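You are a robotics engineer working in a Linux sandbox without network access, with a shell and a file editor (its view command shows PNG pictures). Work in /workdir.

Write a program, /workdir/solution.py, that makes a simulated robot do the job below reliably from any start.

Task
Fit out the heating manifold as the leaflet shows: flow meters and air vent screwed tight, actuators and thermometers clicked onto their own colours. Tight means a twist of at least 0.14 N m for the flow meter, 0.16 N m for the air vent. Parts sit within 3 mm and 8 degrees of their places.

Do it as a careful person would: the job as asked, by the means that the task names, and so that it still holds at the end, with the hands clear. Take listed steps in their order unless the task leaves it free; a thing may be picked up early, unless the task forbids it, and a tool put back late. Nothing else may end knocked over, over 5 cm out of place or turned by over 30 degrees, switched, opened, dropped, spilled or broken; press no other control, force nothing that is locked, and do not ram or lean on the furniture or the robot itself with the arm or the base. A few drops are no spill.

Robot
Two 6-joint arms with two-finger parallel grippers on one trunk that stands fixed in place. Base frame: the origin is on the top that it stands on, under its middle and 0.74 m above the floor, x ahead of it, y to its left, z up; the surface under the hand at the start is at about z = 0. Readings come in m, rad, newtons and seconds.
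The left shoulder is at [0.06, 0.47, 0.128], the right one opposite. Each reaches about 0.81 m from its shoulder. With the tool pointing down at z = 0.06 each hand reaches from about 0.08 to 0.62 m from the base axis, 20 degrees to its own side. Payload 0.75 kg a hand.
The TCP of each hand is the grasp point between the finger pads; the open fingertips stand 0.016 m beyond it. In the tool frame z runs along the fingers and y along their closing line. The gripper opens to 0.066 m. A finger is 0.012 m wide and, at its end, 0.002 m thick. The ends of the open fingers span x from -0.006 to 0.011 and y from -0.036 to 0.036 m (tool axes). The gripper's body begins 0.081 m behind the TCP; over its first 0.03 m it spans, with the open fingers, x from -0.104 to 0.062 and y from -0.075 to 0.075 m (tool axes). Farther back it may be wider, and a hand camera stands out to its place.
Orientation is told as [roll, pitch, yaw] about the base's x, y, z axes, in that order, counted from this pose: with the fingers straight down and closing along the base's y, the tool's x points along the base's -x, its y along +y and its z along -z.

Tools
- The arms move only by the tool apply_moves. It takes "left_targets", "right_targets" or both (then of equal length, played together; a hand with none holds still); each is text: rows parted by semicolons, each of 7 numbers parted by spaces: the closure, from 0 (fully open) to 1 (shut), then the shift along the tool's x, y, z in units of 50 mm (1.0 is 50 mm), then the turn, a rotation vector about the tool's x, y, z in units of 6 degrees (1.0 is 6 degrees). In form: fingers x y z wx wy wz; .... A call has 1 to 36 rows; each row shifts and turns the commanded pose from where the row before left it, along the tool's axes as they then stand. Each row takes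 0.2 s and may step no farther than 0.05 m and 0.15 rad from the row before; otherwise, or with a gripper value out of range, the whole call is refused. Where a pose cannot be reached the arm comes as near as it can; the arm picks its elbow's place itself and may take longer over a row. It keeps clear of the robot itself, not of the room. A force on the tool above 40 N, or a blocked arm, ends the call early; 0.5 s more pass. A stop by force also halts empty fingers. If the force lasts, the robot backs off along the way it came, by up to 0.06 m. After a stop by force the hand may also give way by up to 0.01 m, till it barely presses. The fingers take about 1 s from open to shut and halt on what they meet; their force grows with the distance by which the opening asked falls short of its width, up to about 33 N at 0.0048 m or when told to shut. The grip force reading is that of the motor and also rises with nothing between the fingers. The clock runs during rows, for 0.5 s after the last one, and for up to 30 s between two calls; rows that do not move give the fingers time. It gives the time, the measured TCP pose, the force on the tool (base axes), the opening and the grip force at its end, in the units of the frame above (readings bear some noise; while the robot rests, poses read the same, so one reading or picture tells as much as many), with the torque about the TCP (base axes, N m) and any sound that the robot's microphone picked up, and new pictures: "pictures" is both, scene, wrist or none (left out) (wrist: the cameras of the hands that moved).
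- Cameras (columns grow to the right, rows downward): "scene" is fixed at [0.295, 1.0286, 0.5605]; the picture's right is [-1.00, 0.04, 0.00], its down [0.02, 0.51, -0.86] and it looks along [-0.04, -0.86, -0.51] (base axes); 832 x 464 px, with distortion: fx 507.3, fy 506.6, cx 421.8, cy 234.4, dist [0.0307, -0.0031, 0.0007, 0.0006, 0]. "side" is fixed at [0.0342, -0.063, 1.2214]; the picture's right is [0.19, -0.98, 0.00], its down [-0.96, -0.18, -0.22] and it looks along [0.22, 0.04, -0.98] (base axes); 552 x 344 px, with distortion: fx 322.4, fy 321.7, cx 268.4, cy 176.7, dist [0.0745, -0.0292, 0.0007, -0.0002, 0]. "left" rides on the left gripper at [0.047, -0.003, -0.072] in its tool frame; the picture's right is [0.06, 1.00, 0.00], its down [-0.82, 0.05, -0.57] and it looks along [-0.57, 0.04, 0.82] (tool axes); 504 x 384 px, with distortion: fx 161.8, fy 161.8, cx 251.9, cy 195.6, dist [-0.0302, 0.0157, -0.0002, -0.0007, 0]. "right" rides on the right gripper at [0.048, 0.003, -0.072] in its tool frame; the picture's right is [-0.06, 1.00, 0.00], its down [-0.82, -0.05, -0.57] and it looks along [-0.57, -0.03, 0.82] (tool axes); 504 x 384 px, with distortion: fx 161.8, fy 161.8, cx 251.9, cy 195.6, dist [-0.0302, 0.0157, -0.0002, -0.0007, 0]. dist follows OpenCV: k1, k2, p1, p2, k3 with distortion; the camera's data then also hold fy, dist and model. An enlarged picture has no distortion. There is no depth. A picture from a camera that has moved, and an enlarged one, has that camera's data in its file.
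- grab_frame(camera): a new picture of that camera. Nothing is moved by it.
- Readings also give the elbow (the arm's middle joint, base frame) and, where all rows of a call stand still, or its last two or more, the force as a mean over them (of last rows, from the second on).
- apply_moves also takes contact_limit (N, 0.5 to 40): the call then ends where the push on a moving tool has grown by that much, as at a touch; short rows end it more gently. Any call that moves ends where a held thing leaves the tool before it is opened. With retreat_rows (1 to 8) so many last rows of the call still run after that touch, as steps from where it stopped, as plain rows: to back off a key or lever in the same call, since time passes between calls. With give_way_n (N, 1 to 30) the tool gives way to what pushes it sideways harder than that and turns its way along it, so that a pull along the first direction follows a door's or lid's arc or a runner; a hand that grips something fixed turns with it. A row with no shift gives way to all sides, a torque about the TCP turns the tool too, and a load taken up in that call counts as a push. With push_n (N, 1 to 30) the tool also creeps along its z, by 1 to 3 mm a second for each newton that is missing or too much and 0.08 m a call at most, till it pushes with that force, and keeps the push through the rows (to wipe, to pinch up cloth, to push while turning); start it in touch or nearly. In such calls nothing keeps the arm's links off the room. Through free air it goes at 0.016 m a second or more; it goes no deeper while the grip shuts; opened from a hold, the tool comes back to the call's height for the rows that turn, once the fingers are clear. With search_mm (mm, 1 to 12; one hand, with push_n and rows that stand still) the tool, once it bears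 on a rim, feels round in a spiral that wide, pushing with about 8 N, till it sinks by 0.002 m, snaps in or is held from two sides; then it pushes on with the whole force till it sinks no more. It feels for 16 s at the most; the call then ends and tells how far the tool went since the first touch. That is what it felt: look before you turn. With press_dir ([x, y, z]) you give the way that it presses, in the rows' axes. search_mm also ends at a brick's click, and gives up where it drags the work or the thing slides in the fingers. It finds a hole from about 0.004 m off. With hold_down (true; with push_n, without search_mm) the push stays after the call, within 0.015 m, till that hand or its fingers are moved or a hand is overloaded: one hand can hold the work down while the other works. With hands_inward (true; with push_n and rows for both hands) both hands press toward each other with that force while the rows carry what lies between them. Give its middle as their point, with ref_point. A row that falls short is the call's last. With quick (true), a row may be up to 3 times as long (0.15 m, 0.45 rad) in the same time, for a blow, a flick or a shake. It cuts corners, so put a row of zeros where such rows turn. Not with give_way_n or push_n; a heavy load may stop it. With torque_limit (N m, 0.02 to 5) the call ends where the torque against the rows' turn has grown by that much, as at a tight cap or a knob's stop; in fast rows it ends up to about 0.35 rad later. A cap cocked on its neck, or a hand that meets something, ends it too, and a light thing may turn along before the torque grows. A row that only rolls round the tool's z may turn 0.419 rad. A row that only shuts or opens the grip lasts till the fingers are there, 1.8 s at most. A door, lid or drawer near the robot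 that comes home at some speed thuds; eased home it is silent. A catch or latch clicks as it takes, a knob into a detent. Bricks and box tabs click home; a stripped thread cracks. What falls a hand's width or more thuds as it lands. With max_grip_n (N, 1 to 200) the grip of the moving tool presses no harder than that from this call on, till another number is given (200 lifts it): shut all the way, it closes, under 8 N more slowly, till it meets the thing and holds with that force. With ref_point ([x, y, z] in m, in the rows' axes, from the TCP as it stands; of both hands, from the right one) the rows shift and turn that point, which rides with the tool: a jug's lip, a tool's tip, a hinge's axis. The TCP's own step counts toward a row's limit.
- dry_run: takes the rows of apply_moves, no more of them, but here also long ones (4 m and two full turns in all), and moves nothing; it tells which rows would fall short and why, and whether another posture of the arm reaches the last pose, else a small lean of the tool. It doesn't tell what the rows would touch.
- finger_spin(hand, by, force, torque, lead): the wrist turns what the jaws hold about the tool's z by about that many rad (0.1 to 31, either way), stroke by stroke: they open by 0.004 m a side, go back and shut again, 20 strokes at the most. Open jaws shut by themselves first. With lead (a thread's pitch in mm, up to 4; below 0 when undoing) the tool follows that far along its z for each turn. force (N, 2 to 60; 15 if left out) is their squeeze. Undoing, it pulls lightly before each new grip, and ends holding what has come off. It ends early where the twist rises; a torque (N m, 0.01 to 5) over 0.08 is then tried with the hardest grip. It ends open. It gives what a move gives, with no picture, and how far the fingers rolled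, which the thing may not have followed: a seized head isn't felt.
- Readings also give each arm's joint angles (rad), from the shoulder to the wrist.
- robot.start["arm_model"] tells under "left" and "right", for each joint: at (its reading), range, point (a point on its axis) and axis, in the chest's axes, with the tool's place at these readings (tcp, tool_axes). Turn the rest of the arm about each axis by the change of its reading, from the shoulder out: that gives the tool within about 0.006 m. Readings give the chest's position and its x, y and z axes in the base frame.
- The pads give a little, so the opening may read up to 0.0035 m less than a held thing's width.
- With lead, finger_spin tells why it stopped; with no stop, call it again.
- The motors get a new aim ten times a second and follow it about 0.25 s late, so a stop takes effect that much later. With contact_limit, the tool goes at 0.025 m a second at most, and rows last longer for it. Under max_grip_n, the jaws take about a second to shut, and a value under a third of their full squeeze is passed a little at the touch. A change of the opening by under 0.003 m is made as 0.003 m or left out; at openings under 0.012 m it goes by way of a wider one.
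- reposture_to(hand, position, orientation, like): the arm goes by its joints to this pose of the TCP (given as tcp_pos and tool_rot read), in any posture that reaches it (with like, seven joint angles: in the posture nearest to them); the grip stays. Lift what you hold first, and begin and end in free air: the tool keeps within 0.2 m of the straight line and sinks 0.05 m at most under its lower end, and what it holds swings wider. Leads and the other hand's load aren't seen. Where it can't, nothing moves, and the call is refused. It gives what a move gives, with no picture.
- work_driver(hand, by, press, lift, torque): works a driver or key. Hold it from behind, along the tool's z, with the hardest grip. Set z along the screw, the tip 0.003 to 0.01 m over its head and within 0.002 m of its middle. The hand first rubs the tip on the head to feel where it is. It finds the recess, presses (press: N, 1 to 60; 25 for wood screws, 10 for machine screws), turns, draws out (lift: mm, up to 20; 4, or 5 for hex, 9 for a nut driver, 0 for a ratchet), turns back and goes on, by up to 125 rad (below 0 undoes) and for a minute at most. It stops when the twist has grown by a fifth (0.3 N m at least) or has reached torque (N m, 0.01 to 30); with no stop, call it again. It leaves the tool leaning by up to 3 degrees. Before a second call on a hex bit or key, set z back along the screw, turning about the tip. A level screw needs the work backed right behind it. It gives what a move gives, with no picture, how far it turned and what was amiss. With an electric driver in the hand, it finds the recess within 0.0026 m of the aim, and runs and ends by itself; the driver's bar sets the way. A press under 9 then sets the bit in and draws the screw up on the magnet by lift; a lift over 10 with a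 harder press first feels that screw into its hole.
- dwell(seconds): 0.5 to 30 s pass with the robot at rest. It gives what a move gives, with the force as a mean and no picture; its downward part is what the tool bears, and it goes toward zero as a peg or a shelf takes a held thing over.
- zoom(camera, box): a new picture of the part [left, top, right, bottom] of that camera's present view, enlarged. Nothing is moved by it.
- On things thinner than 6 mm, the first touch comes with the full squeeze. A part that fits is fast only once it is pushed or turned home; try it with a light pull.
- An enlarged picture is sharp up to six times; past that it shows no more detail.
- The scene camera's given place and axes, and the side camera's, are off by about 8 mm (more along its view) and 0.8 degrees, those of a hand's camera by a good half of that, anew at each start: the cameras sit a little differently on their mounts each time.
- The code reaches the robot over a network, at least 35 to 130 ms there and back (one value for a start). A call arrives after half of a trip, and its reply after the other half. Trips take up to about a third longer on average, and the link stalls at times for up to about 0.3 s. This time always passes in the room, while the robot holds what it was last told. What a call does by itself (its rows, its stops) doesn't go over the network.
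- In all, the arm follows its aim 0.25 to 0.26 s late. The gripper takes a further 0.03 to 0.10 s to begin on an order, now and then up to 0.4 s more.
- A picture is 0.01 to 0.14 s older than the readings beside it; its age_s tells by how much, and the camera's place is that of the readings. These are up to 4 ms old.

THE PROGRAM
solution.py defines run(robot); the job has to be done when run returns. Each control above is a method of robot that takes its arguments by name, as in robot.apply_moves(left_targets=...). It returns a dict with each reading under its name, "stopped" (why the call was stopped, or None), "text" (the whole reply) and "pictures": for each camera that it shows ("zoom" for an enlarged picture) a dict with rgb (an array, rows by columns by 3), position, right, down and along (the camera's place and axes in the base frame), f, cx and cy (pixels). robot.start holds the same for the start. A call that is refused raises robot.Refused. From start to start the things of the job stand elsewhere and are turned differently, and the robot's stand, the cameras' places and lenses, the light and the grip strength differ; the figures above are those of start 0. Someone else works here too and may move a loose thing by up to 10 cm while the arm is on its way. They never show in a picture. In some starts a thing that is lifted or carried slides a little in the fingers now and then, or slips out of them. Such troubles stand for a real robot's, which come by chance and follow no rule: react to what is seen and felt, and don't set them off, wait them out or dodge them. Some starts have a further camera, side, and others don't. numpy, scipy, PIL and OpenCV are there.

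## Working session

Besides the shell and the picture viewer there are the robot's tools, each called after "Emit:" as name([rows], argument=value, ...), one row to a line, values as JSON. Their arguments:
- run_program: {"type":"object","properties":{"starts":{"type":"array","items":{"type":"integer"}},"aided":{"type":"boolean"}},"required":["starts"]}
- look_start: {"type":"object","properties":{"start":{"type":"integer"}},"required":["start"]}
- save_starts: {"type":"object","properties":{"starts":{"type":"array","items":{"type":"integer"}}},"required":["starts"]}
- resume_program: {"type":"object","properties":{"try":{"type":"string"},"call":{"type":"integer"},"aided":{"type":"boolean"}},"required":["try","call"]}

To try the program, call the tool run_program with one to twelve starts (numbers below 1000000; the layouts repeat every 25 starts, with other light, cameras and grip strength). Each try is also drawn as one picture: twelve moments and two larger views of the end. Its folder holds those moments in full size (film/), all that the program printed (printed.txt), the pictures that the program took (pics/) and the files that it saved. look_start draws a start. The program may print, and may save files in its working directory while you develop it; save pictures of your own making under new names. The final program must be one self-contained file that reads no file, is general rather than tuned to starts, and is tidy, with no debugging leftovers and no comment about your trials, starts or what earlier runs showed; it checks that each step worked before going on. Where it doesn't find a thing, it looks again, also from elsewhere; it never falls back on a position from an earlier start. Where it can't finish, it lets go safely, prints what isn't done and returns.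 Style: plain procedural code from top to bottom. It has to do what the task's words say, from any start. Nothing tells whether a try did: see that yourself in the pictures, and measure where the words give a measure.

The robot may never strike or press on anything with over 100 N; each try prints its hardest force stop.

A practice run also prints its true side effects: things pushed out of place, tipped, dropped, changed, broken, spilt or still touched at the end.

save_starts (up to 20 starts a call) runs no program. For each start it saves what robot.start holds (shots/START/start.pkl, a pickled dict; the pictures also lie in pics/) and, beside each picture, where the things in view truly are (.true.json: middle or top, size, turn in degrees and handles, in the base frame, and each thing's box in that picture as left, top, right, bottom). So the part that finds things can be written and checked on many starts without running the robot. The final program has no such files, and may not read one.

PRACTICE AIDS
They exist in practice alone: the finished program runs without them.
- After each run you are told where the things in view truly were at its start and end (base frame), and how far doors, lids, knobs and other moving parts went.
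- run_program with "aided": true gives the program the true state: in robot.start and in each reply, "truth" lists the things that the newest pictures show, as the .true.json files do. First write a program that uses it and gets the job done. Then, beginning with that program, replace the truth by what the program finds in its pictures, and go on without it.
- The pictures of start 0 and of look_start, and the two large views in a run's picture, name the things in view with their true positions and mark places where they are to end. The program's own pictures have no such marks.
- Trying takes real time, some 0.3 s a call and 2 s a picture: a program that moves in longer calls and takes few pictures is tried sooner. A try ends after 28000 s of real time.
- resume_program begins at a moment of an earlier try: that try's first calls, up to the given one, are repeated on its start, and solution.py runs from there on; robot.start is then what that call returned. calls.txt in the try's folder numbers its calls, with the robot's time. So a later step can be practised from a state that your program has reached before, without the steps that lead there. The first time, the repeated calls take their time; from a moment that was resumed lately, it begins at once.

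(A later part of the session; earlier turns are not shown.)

Emit:
run_program(starts=[156,157,158,159,160,161,162,163,164,165,166,167])

```text
start 156: the program ran to its end; ended at 1488 s after 807 calls; force stops 0; side effects: none; picture: runs/063_start156/film.png
truly, at the start (base frame, m): locking collar middle [0.58, 0.292, 0.007], turned -27.0 degrees; locking collar middle [0.144, 0.094, 0.007], turned 155.0 degrees; locking collar middle [0.437, -0.101, 0.007], turned 55.0 degrees; locking collar middle [0.385, 0.309, 0.007], turned -166.0 degrees; valve insert middle [0.182, -0.423, 0.016], turned -73.0 degrees; valve insert middle [0.145, -0.213, 0.016], turned -12.0 degrees; valve insert middle [0.414, -0.433, 0.016], turned -152.0 degrees; valve insert middle [0.079, -0.166, 0.016], turned -34.0 degrees; yellow actuator middle [0.102, -0.327, 0.02], turned 111.0 degrees; blue actuator middle [0.44, -0.517, 0.02], turned -57.0 degrees; green actuator middle [0.392, -0.368, 0.02], turned 102.0 degrees; orange actuator middle [0.132, -0.622, 0.02], turned 68.0 degrees; flow meter middle [0.532, 0.186, 0.011], turned 12.0 degrees; flow meter middle [0.106, 0.268, 0.011], turned 135.0 degrees; flow meter middle [0.432, 0.176, 0.011], turned 67.0 degrees; flow meter middle [0.279, 0.412, 0.011], turned 109.0 degrees
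truly, at the end (base frame, m): locking collar middle [0.329, -0.18, 0.113], turned -48.0 degrees; locking collar middle [0.33, -0.015, 0.113], turned -109.0 degrees; locking collar middle [0.329, -0.07, 0.113], turned 67.0 degrees; locking collar middle [0.33, -0.125, 0.113], turned 14.0 degrees; valve insert middle [0.22, -0.18, 0.095], turned 25.0 degrees; valve insert middle [0.22, -0.015, 0.095], turned 39.0 degrees; valve insert middle [0.22, -0.125, 0.095], turned -55.0 degrees; valve insert middle [0.22, -0.07, 0.095], turned -55.0 degrees; yellow actuator middle [0.22, -0.125, 0.108], turned -92.0 degrees; blue actuator middle [0.219, -0.015, 0.108], turned -135.0 degrees; green actuator middle [0.219, -0.07, 0.108], turned -91.0 degrees; orange actuator middle [0.22, -0.18, 0.108], turned 81.0 degrees; flow meter middle [0.329, -0.07, 0.114], turned 144.0 degrees; flow meter middle [0.33, -0.125, 0.114], turned -127.0 degrees; flow meter middle [0.329, -0.015, 0.114], turned 79.0 degrees; flow meter middle [0.33, -0.18, 0.114], turned -102.0 degrees
Mishap with the flow meter: the arm was stopped on its way: stopped in row 12 (left hand): the held thing left the tool; the commanded pose is now the measured one.
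Mishap with the orange actuator: the arm was stopped on its way: stopped in row 4 (right hand): the held thing left the tool; the commanded pose is now the measured one.
The manifold is fitted out.

start 157: the program ran to its end; ended at 1515 s after 862 calls; force stops 0; side effects: none; picture: runs/063_start157/film.png
truly, at the start (base frame, m): locking collar middle [0.45, 0.544, 0.007], turned -145.0 degrees; locking collar middle [0.598, 0.39, 0.007], turned -136.0 degrees; locking collar middle [0.182, 0.368, 0.007], turned -38.0 degrees; locking collar middle [0.5, 0.278, 0.007], turned 130.0 degrees; valve insert middle [0.284, -0.487, 0.016], turned 12.0 degrees; valve insert middle [0.458, -0.111, 0.016], turned -75.0 degrees; valve insert middle [0.462, -0.033, 0.016], turned 118.0 degrees; valve insert middle [0.448, -0.288, 0.016], turned 178.0 degrees; yellow actuator middle [0.516, -0.387, 0.02], turned -64.0 degrees; blue actuator middle [0.378, -0.257, 0.02], turned 71.0 degrees; green actuator middle [0.514, -0.272, 0.02], turned -158.0 degrees; orange actuator middle [0.086, -0.257, 0.02], turned -83.0 degrees; flow meter middle [0.432, 0.373, 0.011], turned 76.0 degrees; flow meter middle [0.082, 0.086, 0.011], turned -54.0 degrees; flow meter middle [0.47, 0.219, 0.011], turned 48.0 degrees; flow meter middle [0.147, 0.188, 0.011], turned 143.0 degrees
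truly, at the end (base frame, m): locking collar middle [0.378, -0.026, 0.113], turned 154.0 degrees; locking collar middle [0.378, 0.028, 0.113], turned -176.0 degrees; locking collar middle [0.377, -0.082, 0.113], turned 175.0 degrees; locking collar middle [0.379, 0.084, 0.113], turned 90.0 degrees; valve insert middle [0.27, 0.084, 0.095], turned 93.0 degrees; valve insert middle [0.268, -0.026, 0.095], turned -146.0 degrees; valve insert middle [0.269, 0.029, 0.095], turned -134.0 degrees; yellow actuator middle [0.268, -0.026, 0.108], turned -94.0 degrees; blue actuator middle [0.269, 0.084, 0.108], turned 163.0 degrees; green actuator middle [0.269, 0.029, 0.108], turned -149.0 degrees; orange actuator middle [0.267, -0.081, 0.108], turned -74.0 degrees; flow meter middle [0.379, 0.083, 0.114], turned -152.0 degrees; flow meter middle [0.379, 0.028, 0.114], turned -50.0 degrees; flow meter middle [0.377, -0.082, 0.114], turned 169.0 degrees; flow meter middle [0.378, -0.027, 0.114], turned -176.0 degrees; air vent middle [0.377, -0.14, 0.113], turned 144.0 degrees
Mishap with the flow meter: the hand does not get to its place.
The manifold is fitted out.

start 158: the program ran to its end; ended at 1550 s after 842 calls; force stops 0; side effects: none; picture: runs/063_start158/film.png
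truly, at the start (base frame, m): locking collar middle [0.52, 0.132, 0.007], turned -25.0 degrees; locking collar middle [0.446, 0.14, 0.007], turned 23.0 degrees; locking collar middle [0.459, 0.05, 0.007], turned 166.0 degrees; locking collar middle [0.204, 0.271, 0.007], turned -111.0 degrees; valve insert middle [0.472, -0.285, 0.016], turned 87.0 degrees; valve insert middle [0.221, -0.335, 0.016], turned 154.0 degrees; valve insert middle [0.199, -0.416, 0.016], turned -42.0 degrees; valve insert middle [0.118, -0.584, 0.016], turned -126.0 degrees; yellow actuator middle [0.393, -0.546, 0.02], turned 61.0 degrees; blue actuator middle [0.359, -0.378, 0.02], turned -179.0 degrees; green actuator middle [0.174, -0.152, 0.02], turned 5.0 degrees; orange actuator middle [0.436, -0.438, 0.02], turned 30.0 degrees; flow meter middle [0.3, 0.404, 0.011], turned 48.0 degrees; flow meter middle [0.19, 0.105, 0.011], turned 14.0 degrees; flow meter middle [0.526, 0.268, 0.011], turned -107.0 degrees; flow meter middle [0.439, 0.323, 0.011], turned 35.0 degrees
truly, at the end (base frame, m): locking collar middle [0.38, -0.015, 0.113], turned -54.0 degrees; locking collar middle [0.379, -0.125, 0.113], turned 86.0 degrees; locking collar middle [0.379, -0.069, 0.113], turned -176.0 degrees; locking collar middle [0.38, -0.18, 0.113], turned -134.0 degrees; valve insert middle [0.27, -0.07, 0.095], turned 127.0 degrees; valve insert middle [0.27, -0.015, 0.095], turned 167.0 degrees; valve insert middle [0.27, -0.125, 0.095], turned 95.0 degrees; valve insert middle [0.27, -0.18, 0.095], turned 84.0 degrees; yellow actuator middle [0.27, -0.125, 0.108], turned -89.0 degrees; blue actuator middle [0.27, -0.015, 0.108], turned -75.0 degrees; green actuator middle [0.27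, -0.07, 0.108], turned 57.0 degrees; orange actuator middle [0.27, -0.18, 0.108], turned -104.0 degrees; flow meter middle [0.38, -0.015, 0.114], turned 141.0 degrees; flow meter middle [0.38, -0.18, 0.114], turned -135.0 degrees; flow meter middle [0.38, -0.125, 0.114], turned -68.0 degrees; flow meter middle [0.38, -0.07, 0.114], turned -170.0 degrees
Mishap with the flow meter: the part does not lie as it was thought to.
The manifold is fitted out.

start 159: the program ran to its end; ended at 1601 s after 838 calls; force stops 0; side effects: none; picture: runs/063_start159/film.png
truly, at the start (base frame, m): locking collar middle [0.151, 0.134, 0.007], turned 35.0 degrees; locking collar middle [0.325, 0.519, 0.007], turned -78.0 degrees; locking collar middle [0.54, 0.203, 0.007], turned -162.0 degrees; locking collar middle [0.47, 0.169, 0.007], turned 106.0 degrees; valve insert middle [0.398, -0.205, 0.016], turned 164.0 degrees; valve insert middle [0.485, -0.045, 0.016], turned 47.0 degrees; valve insert middle [0.116, -0.18, 0.016], turned 156.0 degrees; yellow actuator middle [0.32, -0.562, 0.02], turned 21.0 degrees; blue actuator middle [0.2, -0.438, 0.02], turned -61.0 degrees; green actuator middle [0.432, -0.297, 0.02], turned 167.0 degrees; orange actuator middle [0.062, -0.258, 0.02], turned -59.0 degrees; flow meter middle [0.231, 0.523, 0.011], turned -9.0 degrees; flow meter middle [0.15, 0.288, 0.011], turned 155.0 degrees; flow meter middle [0.448, 0.369, 0.011], turned 144.0 degrees; flow meter middle [0.469, 0.057, 0.011], turned 109.0 degrees; air vent middle [0.592, 0.424, 0.015], turned 1.0 degrees
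truly, at the end (base frame, m): locking collar middle [0.379, -0.024, 0.113], turned 18.0 degrees; locking collar middle [0.379, -0.078, 0.113], turned 161.0 degrees; locking collar middle [0.378, 0.032, 0.113], turned -141.0 degrees; locking collar middle [0.378, 0.086, 0.113], turned 86.0 degrees; valve insert middle [0.269, -0.024, 0.095], turned 143.0 degrees; valve insert middle [0.268, 0.086, 0.095], turned 134.0 degrees; yellow actuator middle [0.269, -0.024, 0.108], turned -91.0 degrees; blue actuator middle [0.268, 0.086, 0.108], turned -121.0 degrees; green actuator middle [0.268, 0.031, 0.108], turned -77.0 degrees; orange actuator middle [0.269, -0.079, 0.108], turned -84.0 degrees; flow meter middle [0.378, 0.087, 0.114], turned 52.0 degrees; flow meter middle [0.379, -0.023, 0.114], turned -164.0 degrees; flow meter middle [0.378, 0.032, 0.114], turned 164.0 degrees; flow meter middle [0.379, -0.078, 0.114], turned 174.0 degrees; air vent middle [0.38, -0.136, 0.113], turned 119.0 degrees; red thermometer middle [0.377, 0.142, 0.092], turned -137.0 degrees
The manifold is fitted out.

start 160: the program ran to its end; ended at 1413 s after 757 calls; force stops 0; side effects: none; picture: runs/063_start160/film.png
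truly, at the start (base frame, m): locking collar middle [0.461, 0.436, 0.007], turned -121.0 degrees; locking collar middle [0.469, 0.368, 0.007], turned 77.0 degrees; locking collar middle [0.47, 0.53, 0.007], turned -7.0 degrees; locking collar middle [0.421, 0.318, 0.007], turned 11.0 degrees; valve insert middle [0.431, -0.218, 0.016], turned 78.0 degrees; valve insert middle [0.388, -0.254, 0.016], turned 14.0 degrees; valve insert middle [0.494, -0.227, 0.016], turned 65.0 degrees; valve insert middle [0.485, 0.026, 0.016], turned 50.0 degrees; yellow actuator middle [0.439, -0.397, 0.02], turned -52.0 degrees; blue actuator middle [0.484, -0.047, 0.02], turned -95.0 degrees; green actuator middle [0.175, -0.1, 0.02], turned -65.0 degrees; orange actuator middle [0.37, -0.172, 0.02], turned 15.0 degrees; flow meter middle [0.373, 0.609, 0.011], turned -66.0 degrees; flow meter middle [0.175, 0.34, 0.011], turned 84.0 degrees; flow meter middle [0.147, 0.614, 0.011], turned 139.0 degrees; flow meter middle [0.19, 0.111, 0.011], turned -52.0 degrees
truly, at the end (base frame, m): locking collar middle [0.379, 0.13, 0.113], turned -179.0 degrees; locking collar middle [0.379, 0.076, 0.113], turned 28.0 degrees; locking collar middle [0.379, 0.185, 0.113], turned -60.0 degrees; locking collar middle [0.379, 0.021, 0.113], turned 98.0 degrees; valve insert middle [0.269, 0.075, 0.095], turned 119.0 degrees; valve insert middle [0.27, 0.021, 0.095], turned 37.0 degrees; valve insert middle [0.269, 0.13, 0.095], turned 85.0 degrees; valve insert middle [0.269, 0.186, 0.095], turned 63.0 degrees; yellow actuator middle [0.269, 0.076, 0.108], turned -91.0 degrees; blue actuator middle [0.269, 0.186, 0.108], turned -104.0 degrees; green actuator middle [0.269, 0.131,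 0.108], turned -75.0 degrees; orange actuator middle [0.269, 0.021, 0.108], turned -91.0 degrees; flow meter middle [0.379, 0.186, 0.114], turned 78.0 degrees; flow meter middle [0.379, 0.076, 0.114], turned -158.0 degrees; flow meter middle [0.379, 0.131, 0.114], turned -140.0 degrees; flow meter middle [0.379, 0.021, 0.114], turned -140.0 degrees
The manifold is fitted out.

start 161: the program ran to its end; ended at 1603 s after 884 calls; force stops 0; side effects: none; picture: runs/063_start161/film.png
truly, at the start (base frame, m): locking collar middle [0.191, 0.564, 0.007], turned 103.0 degrees; locking collar middle [0.125, 0.204, 0.007], turned -167.0 degrees; locking collar middle [0.47, 0.376, 0.007], turned -61.0 degrees; locking collar middle [0.483, 0.137, 0.007], turned -62.0 degrees; valve insert middle [0.314, -0.435, 0.016], turned 178.0 degrees; valve insert middle [0.437, -0.257, 0.016], turned -12.0 degrees; valve insert middle [0.119, -0.237, 0.016], turned -84.0 degrees; valve insert middle [0.504, -0.326, 0.016], turned 57.0 degrees; yellow actuator middle [0.53, -0.208, 0.02], turned 162.0 degrees; blue actuator middle [0.21, -0.252, 0.02], turned 173.0 degrees; green actuator middle [0.394, -0.178, 0.02], turned 15.0 degrees; orange actuator middle [0.126, -0.137, 0.02], turned -17.0 degrees; flow meter middle [0.607, 0.408, 0.011], turned 17.0 degrees; flow meter middle [0.209, 0.463, 0.011], turned 144.0 degrees; flow meter middle [0.485, 0.447, 0.011], turned -166.0 degrees; flow meter middle [0.152, 0.061, 0.011], turned 31.0 degrees
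truly, at the end (base frame, m): locking collar middle [0.377, 0.018, 0.113], turned -168.0 degrees; locking collar middle [0.377, 0.073, 0.113], turned -143.0 degrees; locking collar middle [0.379, 0.183, 0.113], turned -111.0 degrees; locking collar middle [0.378, 0.128, 0.113], turned -91.0 degrees; valve insert middle [0.269, 0.184, 0.095], turned 138.0 degrees; valve insert middle [0.268, 0.129, 0.095], turned 73.0 degrees; valve insert middle [0.267, 0.019, 0.095], turned -94.0 degrees; valve insert middle [0.267, 0.074, 0.095], turned 113.0 degrees; yellow actuator middle [0.267, 0.074, 0.108], turned -90.0 degrees; blue actuator middle [0.268, 0.184, 0.108], turned -105.0 degrees; green actuator middle [0.268, 0.129, 0.108], turned -138.0 degrees; orange actuator middle [0.267, 0.019, 0.108], turned -77.0 degrees; flow meter middle [0.377, 0.018, 0.114], turned 174.0 degrees; flow meter middle [0.377, 0.073, 0.114], turned -108.0 degrees; flow meter middle [0.378, 0.183, 0.114], turned 45.0 degrees; flow meter middle [0.378, 0.128, 0.114], turned -145.0 degrees
Mishap with the collar: the part does not lie as it was thought to.
The manifold is fitted out.

start 162: the program ran to its end; ended at 1566 s after 870 calls; force stops 0; side effects: none; picture: runs/063_start162/film.png
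truly, at the start (base frame, m): locking collar middle [0.501, 0.14, 0.007], turned -175.0 degrees; locking collar middle [0.44, 0.444, 0.007], turned -85.0 degrees; locking collar middle [0.223, 0.331, 0.007], turned -89.0 degrees; locking collar middle [0.493, 0.47, 0.007], turned -107.0 degrees; valve insert middle [0.135, -0.205, 0.016], turned 0.0 degrees; valve insert middle [0.328, -0.331, 0.016], turned 19.0 degrees; valve insert middle [0.185, -0.184, 0.016], turned 85.0 degrees; valve insert middle [0.458, -0.498, 0.016], turned -59.0 degrees; yellow actuator middle [0.472, -0.226, 0.02], turned 37.0 degrees; blue actuator middle [0.38, -0.246, 0.02], turned 93.0 degrees; green actuator middle [0.461, -0.069, 0.02], turned -8.0 degrees; orange actuator middle [0.586, -0.37, 0.02], turned 145.0 degrees; flow meter middle [0.412, 0.519, 0.011], turned -127.0 degrees; flow meter middle [0.48, 0.087, 0.011], turned 66.0 degrees; flow meter middle [0.463, 0.383, 0.011], turned 115.0 degrees; flow meter middle [0.434, 0.291, 0.011], turned 116.0 degrees
truly, at the end (base frame, m): locking collar middle [0.376, 0.085, 0.113], turned 164.0 degrees; locking collar middle [0.375, -0.081, 0.113], turned 65.0 degrees; locking collar middle [0.375, -0.025, 0.113], turned -82.0 degrees; locking collar middle [0.377, 0.029, 0.113], turned -155.0 degrees; valve insert middle [0.267, 0.086, 0.095], turned -4.0 degrees; valve insert middle [0.266, -0.024, 0.095], turned 97.0 degrees; valve insert middle [0.265, -0.079, 0.095], turned 85.0 degrees; valve insert middle [0.267, 0.031, 0.095], turned 10.0 degrees; yellow actuator middle [0.266, -0.024, 0.108], turned -75.0 degrees; blue actuator middle [0.267, 0.086, 0.108], turned 67.0 degrees; green actuator middle [0.266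, 0.031, 0.108], turned 37.0 degrees; orange actuator middle [0.265, -0.079, 0.108], turned -93.0 degrees; flow meter middle [0.376, -0.026, 0.114], turned -168.0 degrees; flow meter middle [0.375, -0.081, 0.114], turned 157.0 degrees; flow meter middle [0.376, 0.029, 0.114], turned -179.0 degrees; flow meter middle [0.377, 0.084, 0.114], turned 98.0 degrees
Mishap with the green actuator: the arm was stopped on its way: stopped in row 34 (right hand): the held thing left the tool; the commanded pose is now the measured one.
The manifold is fitted out.

start 163: the program ran to its end; ended at 1891 s after 971 calls; force stops 0; side effects: none; picture: runs/063_start163/film.png
truly, at the start (base frame, m): locking collar middle [0.603, 0.256, 0.007], turned -60.0 degrees; locking collar middle [0.469, 0.33, 0.007], turned 34.0 degrees; locking collar middle [0.126, 0.116, 0.007], turned 166.0 degrees; locking collar middle [0.281, 0.429, 0.007], turned -44.0 degrees; valve insert middle [0.463, -0.589, 0.016], turned -101.0 degrees; valve insert middle [0.207, -0.282, 0.016], turned -92.0 degrees; valve insert middle [0.393, -0.476, 0.016], turned -144.0 degrees; valve insert middle [0.445, -0.321, 0.016], turned 83.0 degrees; yellow actuator middle [0.203, -0.462, 0.02], turned -161.0 degrees; blue actuator middle [0.49, -0.512, 0.02], turned -89.0 degrees; green actuator middle [0.475, -0.212, 0.02], turned -43.0 degrees; orange actuator middle [0.51, -0.435, 0.02], turned -139.0 degrees; flow meter middle [0.404, 0.408, 0.011], turned -142.0 degrees; flow meter middle [0.136, 0.051, 0.011], turned 156.0 degrees; flow meter middle [0.553, 0.23, 0.011], turned -90.0 degrees; flow meter middle [0.168, 0.333, 0.011], turned 149.0 degrees
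truly, at the end (base frame, m): locking collar middle [0.379, -0.016, 0.113], turned -104.0 degrees; locking collar middle [0.38, -0.125, 0.113], turned -146.0 degrees; locking collar middle [0.379, -0.071, 0.113], turned 146.0 degrees; locking collar middle [0.379, -0.181, 0.113], turned -100.0 degrees; valve insert middle [0.27, -0.125, 0.095], turned -23.0 degrees; valve insert middle [0.27, -0.07, 0.095], turned -64.0 degrees; valve insert middle [0.27, -0.015, 0.095], turned -78.0 degrees; valve insert middle [0.27, -0.18, 0.095], turned 83.0 degrees; yellow actuator middle [0.269, -0.125, 0.108], turned -100.0 degrees; blue actuator middle [0.27, -0.015, 0.108], turned -89.0 degrees; green actuator middle [0.27, -0.07, 0.108], turned -75.0 degrees; orange actuator middle [0.269, -0.18, 0.108], turned -91.0 degrees; flow meter middle [0.38, -0.016, 0.114], turned 105.0 degrees; flow meter middle [0.379, -0.126, 0.114], turned -67.0 degrees; flow meter middle [0.38, -0.071, 0.114], turned -146.0 degrees; flow meter middle [0.379, -0.181, 0.114], turned -34.0 degrees
Mishap with the collar: a straight move is out of reach.
Mishap with the air vent: the part does not lie as it was thought to.
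Mishap with the valve insert: the part is not seen where it was.
Mishap with the valve insert: no grasp brings it to its place.
Mishap with the valve insert: no valve insert is found.
Mishap with the valve insert: no grasp brings it to its place.
Mishap with the valve insert: no grasp brings it to its place.
Mishap with the valve insert: the part is not seen where it was.
Mishap with the valve insert: no grasp brings it to its place.
Mishap with the valve insert: no grasp brings it to its place.
Mishap with the valve insert: the fingers do not find the part.
Mishap with the valve insert: no grasp brings it to its place.
Mishap with the red thermometer: no grasp brings it to its place.
Mishap with the red thermometer: no grasp brings it to its place.
The manifold is fitted out.

start 164: the program ran to its end; ended at 1711 s after 862 calls; force stops 0; side effects: none; picture: runs/063_start164/film.png
truly, at the start (base frame, m): locking collar middle [0.184, 0.296, 0.007], turned 86.0 degrees; locking collar middle [0.434, 0.122, 0.007], turned -153.0 degrees; locking collar middle [0.055, 0.172, 0.007], turned 104.0 degrees; locking collar middle [0.431, 0.218, 0.007], turned 160.0 degrees; valve insert middle [0.297, -0.358, 0.016], turned -61.0 degrees; valve insert middle [0.438, -0.392, 0.016], turned 83.0 degrees; valve insert middle [0.404, -0.324, 0.016], turned 179.0 degrees; valve insert middle [0.114, -0.249, 0.016], turned -6.0 degrees; yellow actuator middle [0.481, -0.316, 0.02], turned -23.0 degrees; blue actuator middle [0.511, -0.418, 0.02], turned 95.0 degrees; green actuator middle [0.418, -0.212, 0.02], turned 41.0 degrees; orange actuator middle [0.326, -0.288, 0.02], turned -90.0 degrees; flow meter middle [0.335, 0.156, 0.011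], turned 50.0 degrees; flow meter middle [0.095, -0.016, 0.011], turned 115.0 degrees; flow meter middle [0.508, 0.343, 0.011], turned 155.0 degrees; flow meter middle [0.433, -0.021, 0.011], turned 101.0 degrees
truly, at the end (base frame, m): locking collar middle [0.329, -0.13, 0.113], turned -43.0 degrees; locking collar middle [0.329, -0.02, 0.113], turned -169.0 degrees; locking collar middle [0.329, -0.076, 0.113], turned -146.0 degrees; locking collar middle [0.329, 0.034, 0.113], turned 132.0 degrees; valve insert middle [0.218, -0.129, 0.095], turned 133.0 degrees; valve insert middle [0.219, -0.075, 0.095], turned -130.0 degrees; valve insert middle [0.219, 0.035, 0.095], turned -11.0 degrees; yellow actuator middle [0.218, -0.075, 0.108], turned -91.0 degrees; blue actuator middle [0.219, 0.035, 0.108], turned -68.0 degrees; green actuator middle [0.219, -0.02, 0.108], turned -151.0 degrees; orange actuator middle [0.218, -0.13, 0.108], turned -88.0 degrees; flow meter middle [0.328, -0.13, 0.114], turned -39.0 degrees; flow meter middle [0.328, -0.075, 0.114], turned 112.0 degrees; flow meter middle [0.329, 0.035, 0.114], turned -26.0 degrees; flow meter middle [0.329, -0.02, 0.114], turned -167.0 degrees; air vent middle [0.328, -0.188, 0.113], turned 110.0 degrees
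Mishap with the flow meter: the hand does not get to its place.
Mishap with the flow meter: the hand does not get to its place.
Mishap with the flow meter: no grasp brings it to its place.
Mishap with the blue actuator: the part is not seen where it was.
The manifold is fitted out.

start 165: the program ran to its end; ended at 1651 s after 883 calls; force stops 0; side effects: none; picture: runs/063_start165/film.png
truly, at the start (base frame, m): locking collar middle [0.436, 0.402, 0.007], turned -174.0 degrees; locking collar middle [0.495, 0.422, 0.007], turned -137.0 degrees; locking collar middle [0.437, 0.323, 0.007], turned -71.0 degrees; locking collar middle [0.221, 0.221, 0.007], turned 130.0 degrees; valve insert middle [0.469, -0.115, 0.016], turned 173.0 degrees; valve insert middle [0.448, -0.167, 0.016], turned 88.0 degrees; valve insert middle [0.338, -0.467, 0.016], turned -91.0 degrees; valve insert middle [0.323, -0.532, 0.016], turned 102.0 degrees; yellow actuator middle [0.462, -0.039, 0.02], turned 124.0 degrees; blue actuator middle [0.118, -0.33, 0.02], turned -1.0 degrees; green actuator middle [0.186, -0.157, 0.02], turned -1.0 degrees; orange actuator middle [0.415, -0.347, 0.02], turned 78.0 degrees; flow meter middle [0.139, 0.333, 0.011], turned 121.0 degrees; flow meter middle [0.47, 0.16, 0.011], turned -9.0 degrees; flow meter middle [0.464, 0.255, 0.011], turned 68.0 degrees; flow meter middle [0.154, 0.051, 0.011], turned 148.0 degrees
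truly, at the end (base frame, m): locking collar middle [0.379, 0.03, 0.113], turned 134.0 degrees; locking collar middle [0.379, 0.085, 0.113], turned 167.0 degrees; locking collar middle [0.378, -0.08, 0.113], turned -76.0 degrees; locking collar middle [0.378, -0.026, 0.113], turned 138.0 degrees; valve insert middle [0.269, -0.025, 0.095], turned 117.0 degrees; valve insert middle [0.269, -0.08, 0.095], turned 129.0 degrees; valve insert middle [0.269, 0.084, 0.095], turned -22.0 degrees; valve insert middle [0.269, 0.03, 0.095], turned -169.0 degrees; yellow actuator middle [0.269, -0.025, 0.108], turned 176.0 degrees; blue actuator middle [0.269, 0.085, 0.108], turned -60.0 degrees; green actuator middle [0.269, 0.03, 0.108], turned 132.0 degrees; orange actuator middle [0.268, -0.08, 0.108], turned -90.0 degrees; flow meter middle [0.378, -0.08, 0.114], turned 156.0 degrees; flow meter middle [0.379, -0.025, 0.114], turned 172.0 degrees; flow meter middle [0.379, 0.085, 0.114], turned 38.0 degrees; flow meter middle [0.379, 0.03, 0.114], turned -175.0 degrees
Mishap with the flow meter: the part does not lie as it was thought to.
Mishap with the collar: the part does not lie as it was thought to.
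Mishap with the green actuator: the part is not in the fingers as it should be.
Mishap with the blue thermometer: the part is not seen where it was.
Mishap with the blue thermometer: the part does not lie as it was thought to.
The manifold is fitted out.

start 166: the program ran to its end; ended at 1648 s after 871 calls; force stops 0; side effects: none; picture: runs/063_start166/film.png
truly, at the start (base frame, m): locking collar middle [0.522, 0.296, 0.007], turned -106.0 degrees; locking collar middle [0.555, 0.229, 0.007], turned 30.0 degrees; locking collar middle [0.439, 0.155, 0.007], turned 146.0 degrees; locking collar middle [0.552, 0.169, 0.007], turned 158.0 degrees; valve insert middle [0.375, -0.31, 0.016], turned 35.0 degrees; valve insert middle [0.121, -0.315, 0.016], turned 69.0 degrees; valve insert middle [0.177, -0.06, 0.016], turned -23.0 degrees; valve insert middle [0.374, -0.481, 0.016], turned -128.0 degrees; yellow actuator middle [0.49, -0.271, 0.02], turned -65.0 degrees; blue actuator middle [0.47, -0.517, 0.02], turned 42.0 degrees; green actuator middle [0.191, -0.172, 0.02], turned -163.0 degrees; orange actuator middle [0.473, -0.176, 0.02], turned -113.0 degrees; flow meter middle [0.17, 0.228, 0.011], turned 161.0 degrees; flow meter middle [0.283, 0.114, 0.011], turned 163.0 degrees; flow meter middle [0.513, 0.01, 0.011], turned -3.0 degrees; flow meter middle [0.17, 0.374, 0.011], turned -65.0 degrees
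truly, at the end (base frame, m): locking collar middle [0.379, -0.181, 0.113], turned -116.0 degrees; locking collar middle [0.38, -0.07, 0.113], turned 2.0 degrees; locking collar middle [0.381, -0.126, 0.113], turned -178.0 degrees; locking collar middle [0.38, -0.015, 0.113], turned 90.0 degrees; valve insert middle [0.27, -0.18, 0.095], turned 7.0 degrees; valve insert middle [0.27, -0.125, 0.095], turned 177.0 degrees; valve insert middle [0.271, -0.015, 0.095], turned -9.0 degrees; valve insert middle [0.271, -0.07, 0.095], turned -61.0 degrees; yellow actuator middle [0.27, -0.125, 0.108], turned -90.0 degrees; blue actuator middle [0.27, -0.015, 0.108], turned -94.0 degrees; green actuator middle [0.27, -0.07, 0.108], turned -89.0 degrees; orange actuator middle [0.27, -0.18, 0.108], turned -76.0 degrees; flow meter middle [0.38, -0.016, 0.114], turned 71.0 degrees; flow meter middle [0.38, -0.181, 0.114], turned 174.0 degrees; flow meter middle [0.38, -0.126, 0.114], turned -101.0 degrees; flow meter middle [0.38, -0.071, 0.114], turned -173.0 degrees
Mishap with the flow meter: no grasp brings it to its place.
Mishap with the flow meter: no grasp brings it to its place.
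Mishap with the flow meter: no grasp brings it to its place.
Mishap with the flow meter: no grasp brings it to its place.
Mishap with the flow meter: the hand does not get to its place.
The manifold is fitted out.

start 167: the program ran to its end; ended at 1627 s after 866 calls; force stops 0; side effects: none; picture: runs/063_start167/film.png
truly, at the start (base frame, m): locking collar middle [0.538, 0.329, 0.007], turned 171.0 degrees; locking collar middle [0.448, 0.091, 0.007], turned 87.0 degrees; locking collar middle [0.45, 0.281, 0.007], turned 126.0 degrees; locking collar middle [0.464, 0.041, 0.007], turned 44.0 degrees; valve insert middle [0.427, -0.5, 0.016], turned -67.0 degrees; valve insert middle [0.435, -0.314, 0.016], turned 17.0 degrees; valve insert middle [0.442, -0.272, 0.016], turned -60.0 degrees; valve insert middle [0.414, -0.457, 0.016], turned 109.0 degrees; yellow actuator middle [0.146, -0.321, 0.02], turned 10.0 degrees; blue actuator middle [0.353, -0.319, 0.02], turned 10.0 degrees; green actuator middle [0.512, -0.482, 0.02], turned -89.0 degrees; orange actuator middle [0.408, -0.219, 0.02], turned -175.0 degrees; flow meter middle [0.456, 0.379, 0.011], turned 166.0 degrees; flow meter middle [0.336, 0.21, 0.011], turned 129.0 degrees; flow meter middle [0.389, 0.484, 0.011], turned -38.0 degrees; flow meter middle [0.156, 0.222, 0.011], turned 118.0 degrees
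truly, at the end (base frame, m): locking collar middle [0.38, 0.029, 0.113], turned 135.0 degrees; locking collar middle [0.379, -0.026, 0.113], turned 143.0 degrees; locking collar middle [0.381, 0.084, 0.113], turned 88.0 degrees; locking collar middle [0.379, -0.081, 0.113], turned 89.0 degrees; valve insert middle [0.27, 0.084, 0.095], turned 48.0 degrees; valve insert middle [0.27, 0.029, 0.095], turned 31.0 degrees; valve insert middle [0.269, -0.08, 0.095], turned -27.0 degrees; valve insert middle [0.269, -0.025, 0.095], turned 176.0 degrees; yellow actuator middle [0.269, -0.025, 0.108], turned -90.0 degrees; blue actuator middle [0.27, 0.085, 0.108], turned -91.0 degrees; green actuator middle [0.27, 0.03, 0.108], turned -90.0 degrees; orange actuator middle [0.269, -0.08, 0.108], turned -79.0 degrees; flow meter middle [0.38, 0.084, 0.114], turned 53.0 degrees; flow meter middle [0.379, -0.081, 0.114], turned -135.0 degrees; flow meter middle [0.38, 0.029, 0.114], turned -154.0 degrees; flow meter middle [0.379, -0.026, 0.114], turned -174.0 degrees
Mishap with the flow meter: no grasp brings it to its place.
The manifold is fitted out.
```

```bash
cd /workdir && md5sum solution.py keep/final_v4.py && wc solution.py && cat dev/ends.py && ls | head -50
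```

```text
04d9ead6d47ac3c5b704ddecf6ab2d08  solution.py
04d9ead6d47ac3c5b704ddecf6ab2d08  keep/final_v4.py
  2170  14406 110954 solution.py
import sys,glob,cv2,numpy as np
sys.path.insert(0,'/workdir/dev')
from mont import mont
ims=[];lab=[]
for d in sorted(glob.glob('/workdir/runs/'+sys.argv[1]+'_*'),key=lambda d:int(d.split('start')[1])):
    im=cv2.imread(sorted(glob.glob(d+'/film/*.png'))[-1]); ims.append(im); lab.append(d.split('_')[1])
print(ims[0].shape, cv2.imread(d+'/film.png').shape)
h,w=ims[0].shape[:2]
mont([cv2.resize(i[int(h*.2):int(h*.62),int(w*.38):int(w*.64)],None,fx=2,fy=2,interpolation=cv2.INTER_CUBIC) for i in ims],4,labels=lab)
__pycache__
dev
ed.py
keep
lg
pics
py
runs
rx
shots
sm
solution.py
src
start0
```

```bash
cd /workdir && sed -i 's/int(w\*.38):int(w\*.64)/int(w*.32):int(w*.68)/' dev/ends.py && python3 dev/ends.py 063 && ls runs/063_start156 runs/063_start156/film
```

```text
(400, 640, 3) (1000, 1280, 3)
runs/063_start156:
calls.txt
film
film.png
pics
printed.txt
solution.py

runs/063_start156/film:
00_0s.png
01_47s.png
02_90s.png
03_166s.png
04_243s.png
05_340s.png
06_479s.png
07_670s.png
08_880s.png
09_1083s.png
10_1277s.png
11_1488s.png
```

View /tmp/a.png

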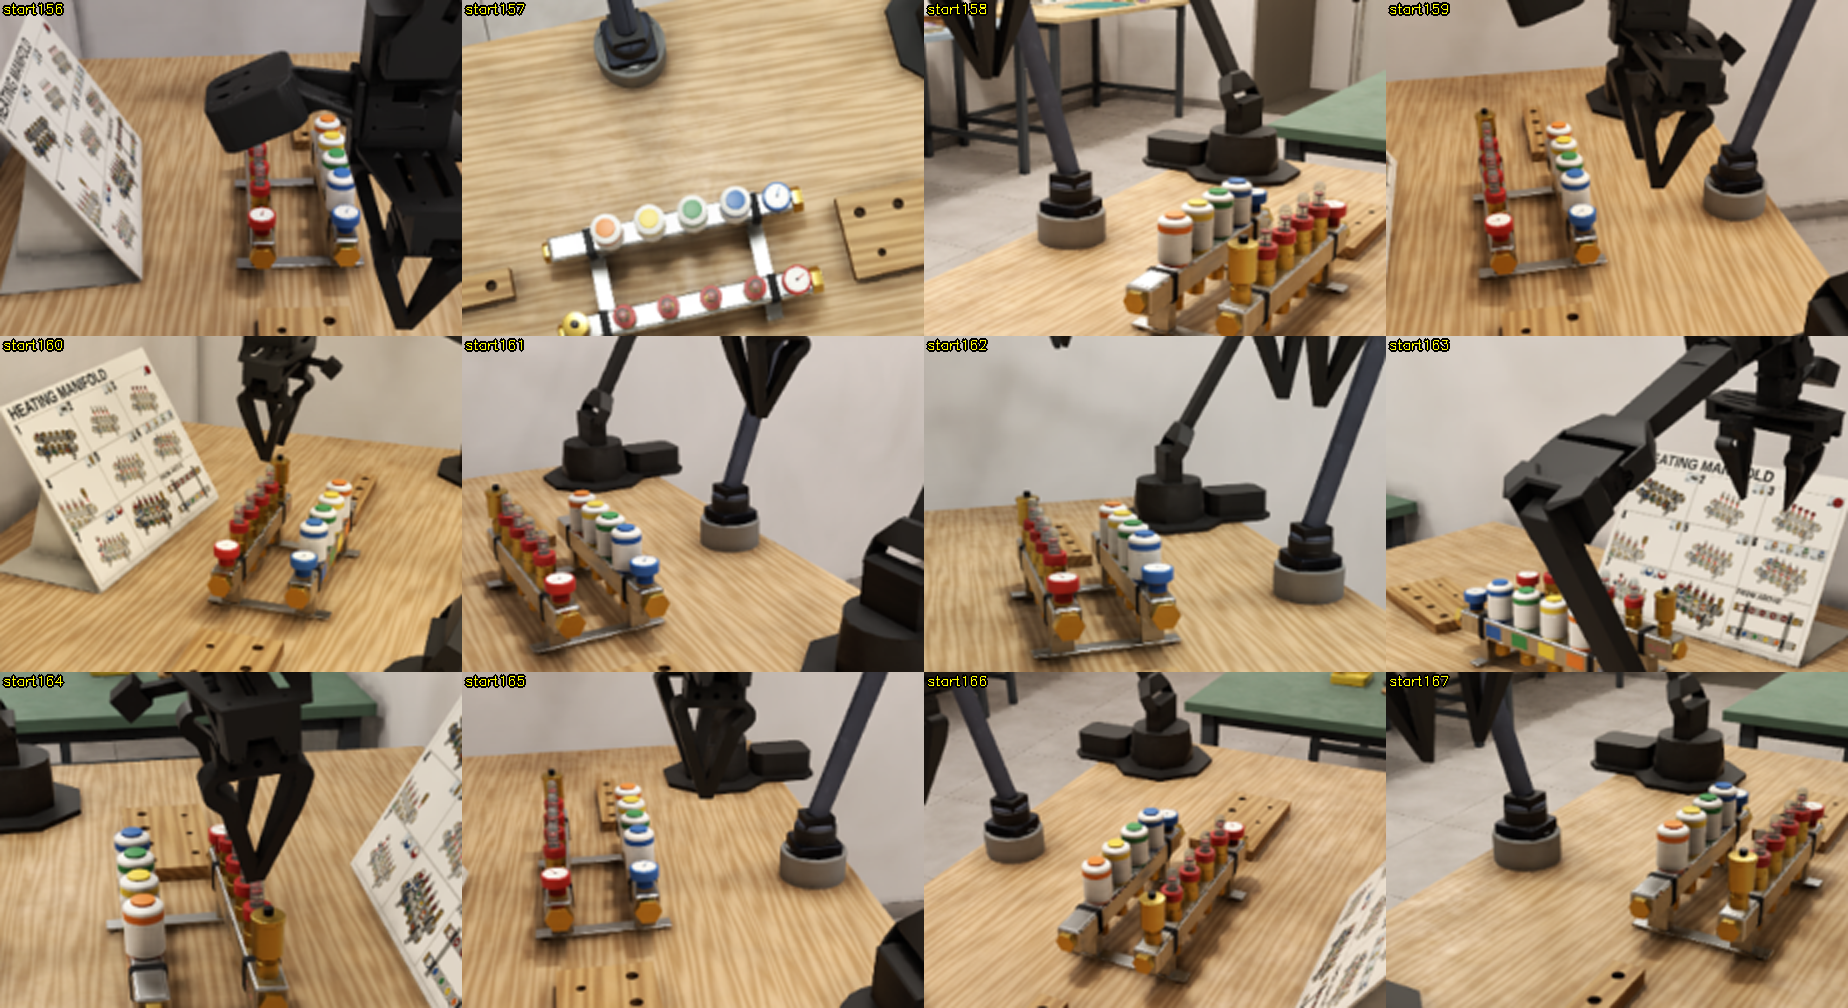

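View /workdir/runs/063_start156/film.png

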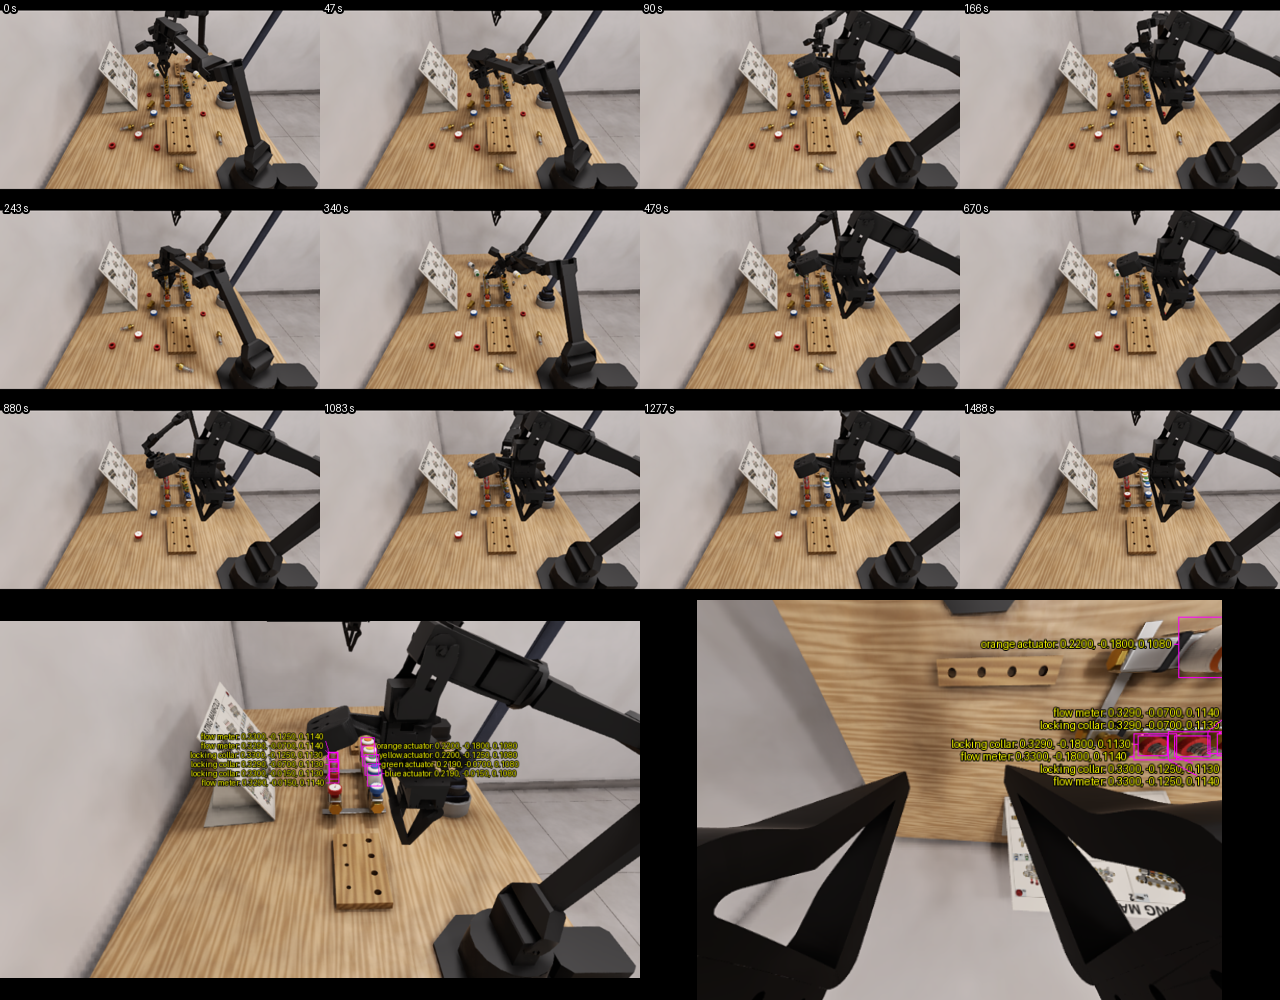

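```bash
cd /workdir && ls runs/063_start156/pics | tail -12; cat runs/063_start156/printed.txt | tail -20; ls runs/063_start164/pics | tail -8
```

```text
816_zoom.json
816_zoom.png
822_zoom.json
822_zoom.png
840_zoom.json
840_zoom.png
842_zoom.json
842_zoom.png
849_zoom.json
849_zoom.png
862_zoom.json
862_zoom.png
Mishap with the flow meter: the arm was stopped on its way: stopped in row 12 (left hand): the held thing left the tool; the commanded pose is now the measured one.
Mishap with the orange actuator: the arm was stopped on its way: stopped in row 4 (right hand): the held thing left the tool; the commanded pose is now the measured one.
The manifold is fitted out.
886_zoom.json
886_zoom.png
893_zoom.json
893_zoom.png
904_zoom.json
904_zoom.png
921_zoom.json
921_zoom.png
```

```bash
cd /workdir && python3 dev/mont.py 4 450 $(ls runs/063_start156/pics/*.png | tail -12)
```

```text
(no output)
```

View /tmp/a.png

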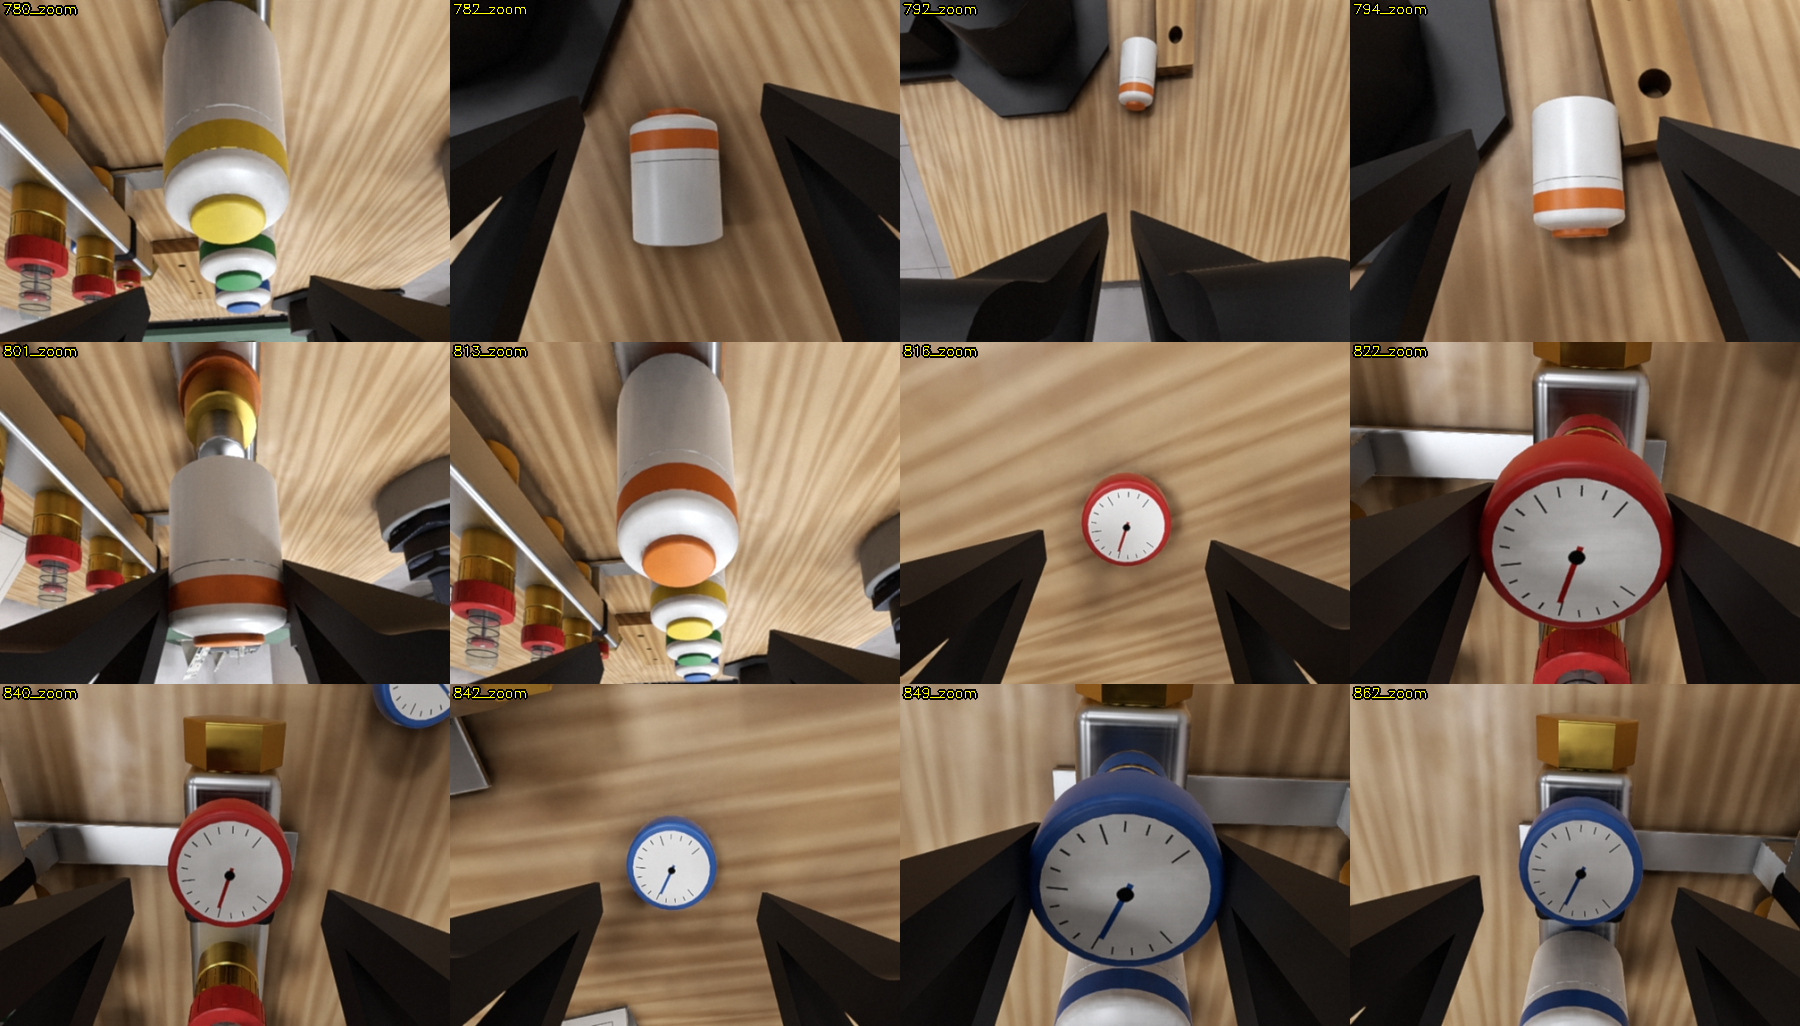

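```bash
cd /workdir && ls runs/063_start156/pics/*.png | wc -l; python3 dev/mont.py 8 230 $(ls runs/063_start156/pics/*.png | tail -76 | head -64)
```

```text
120
```

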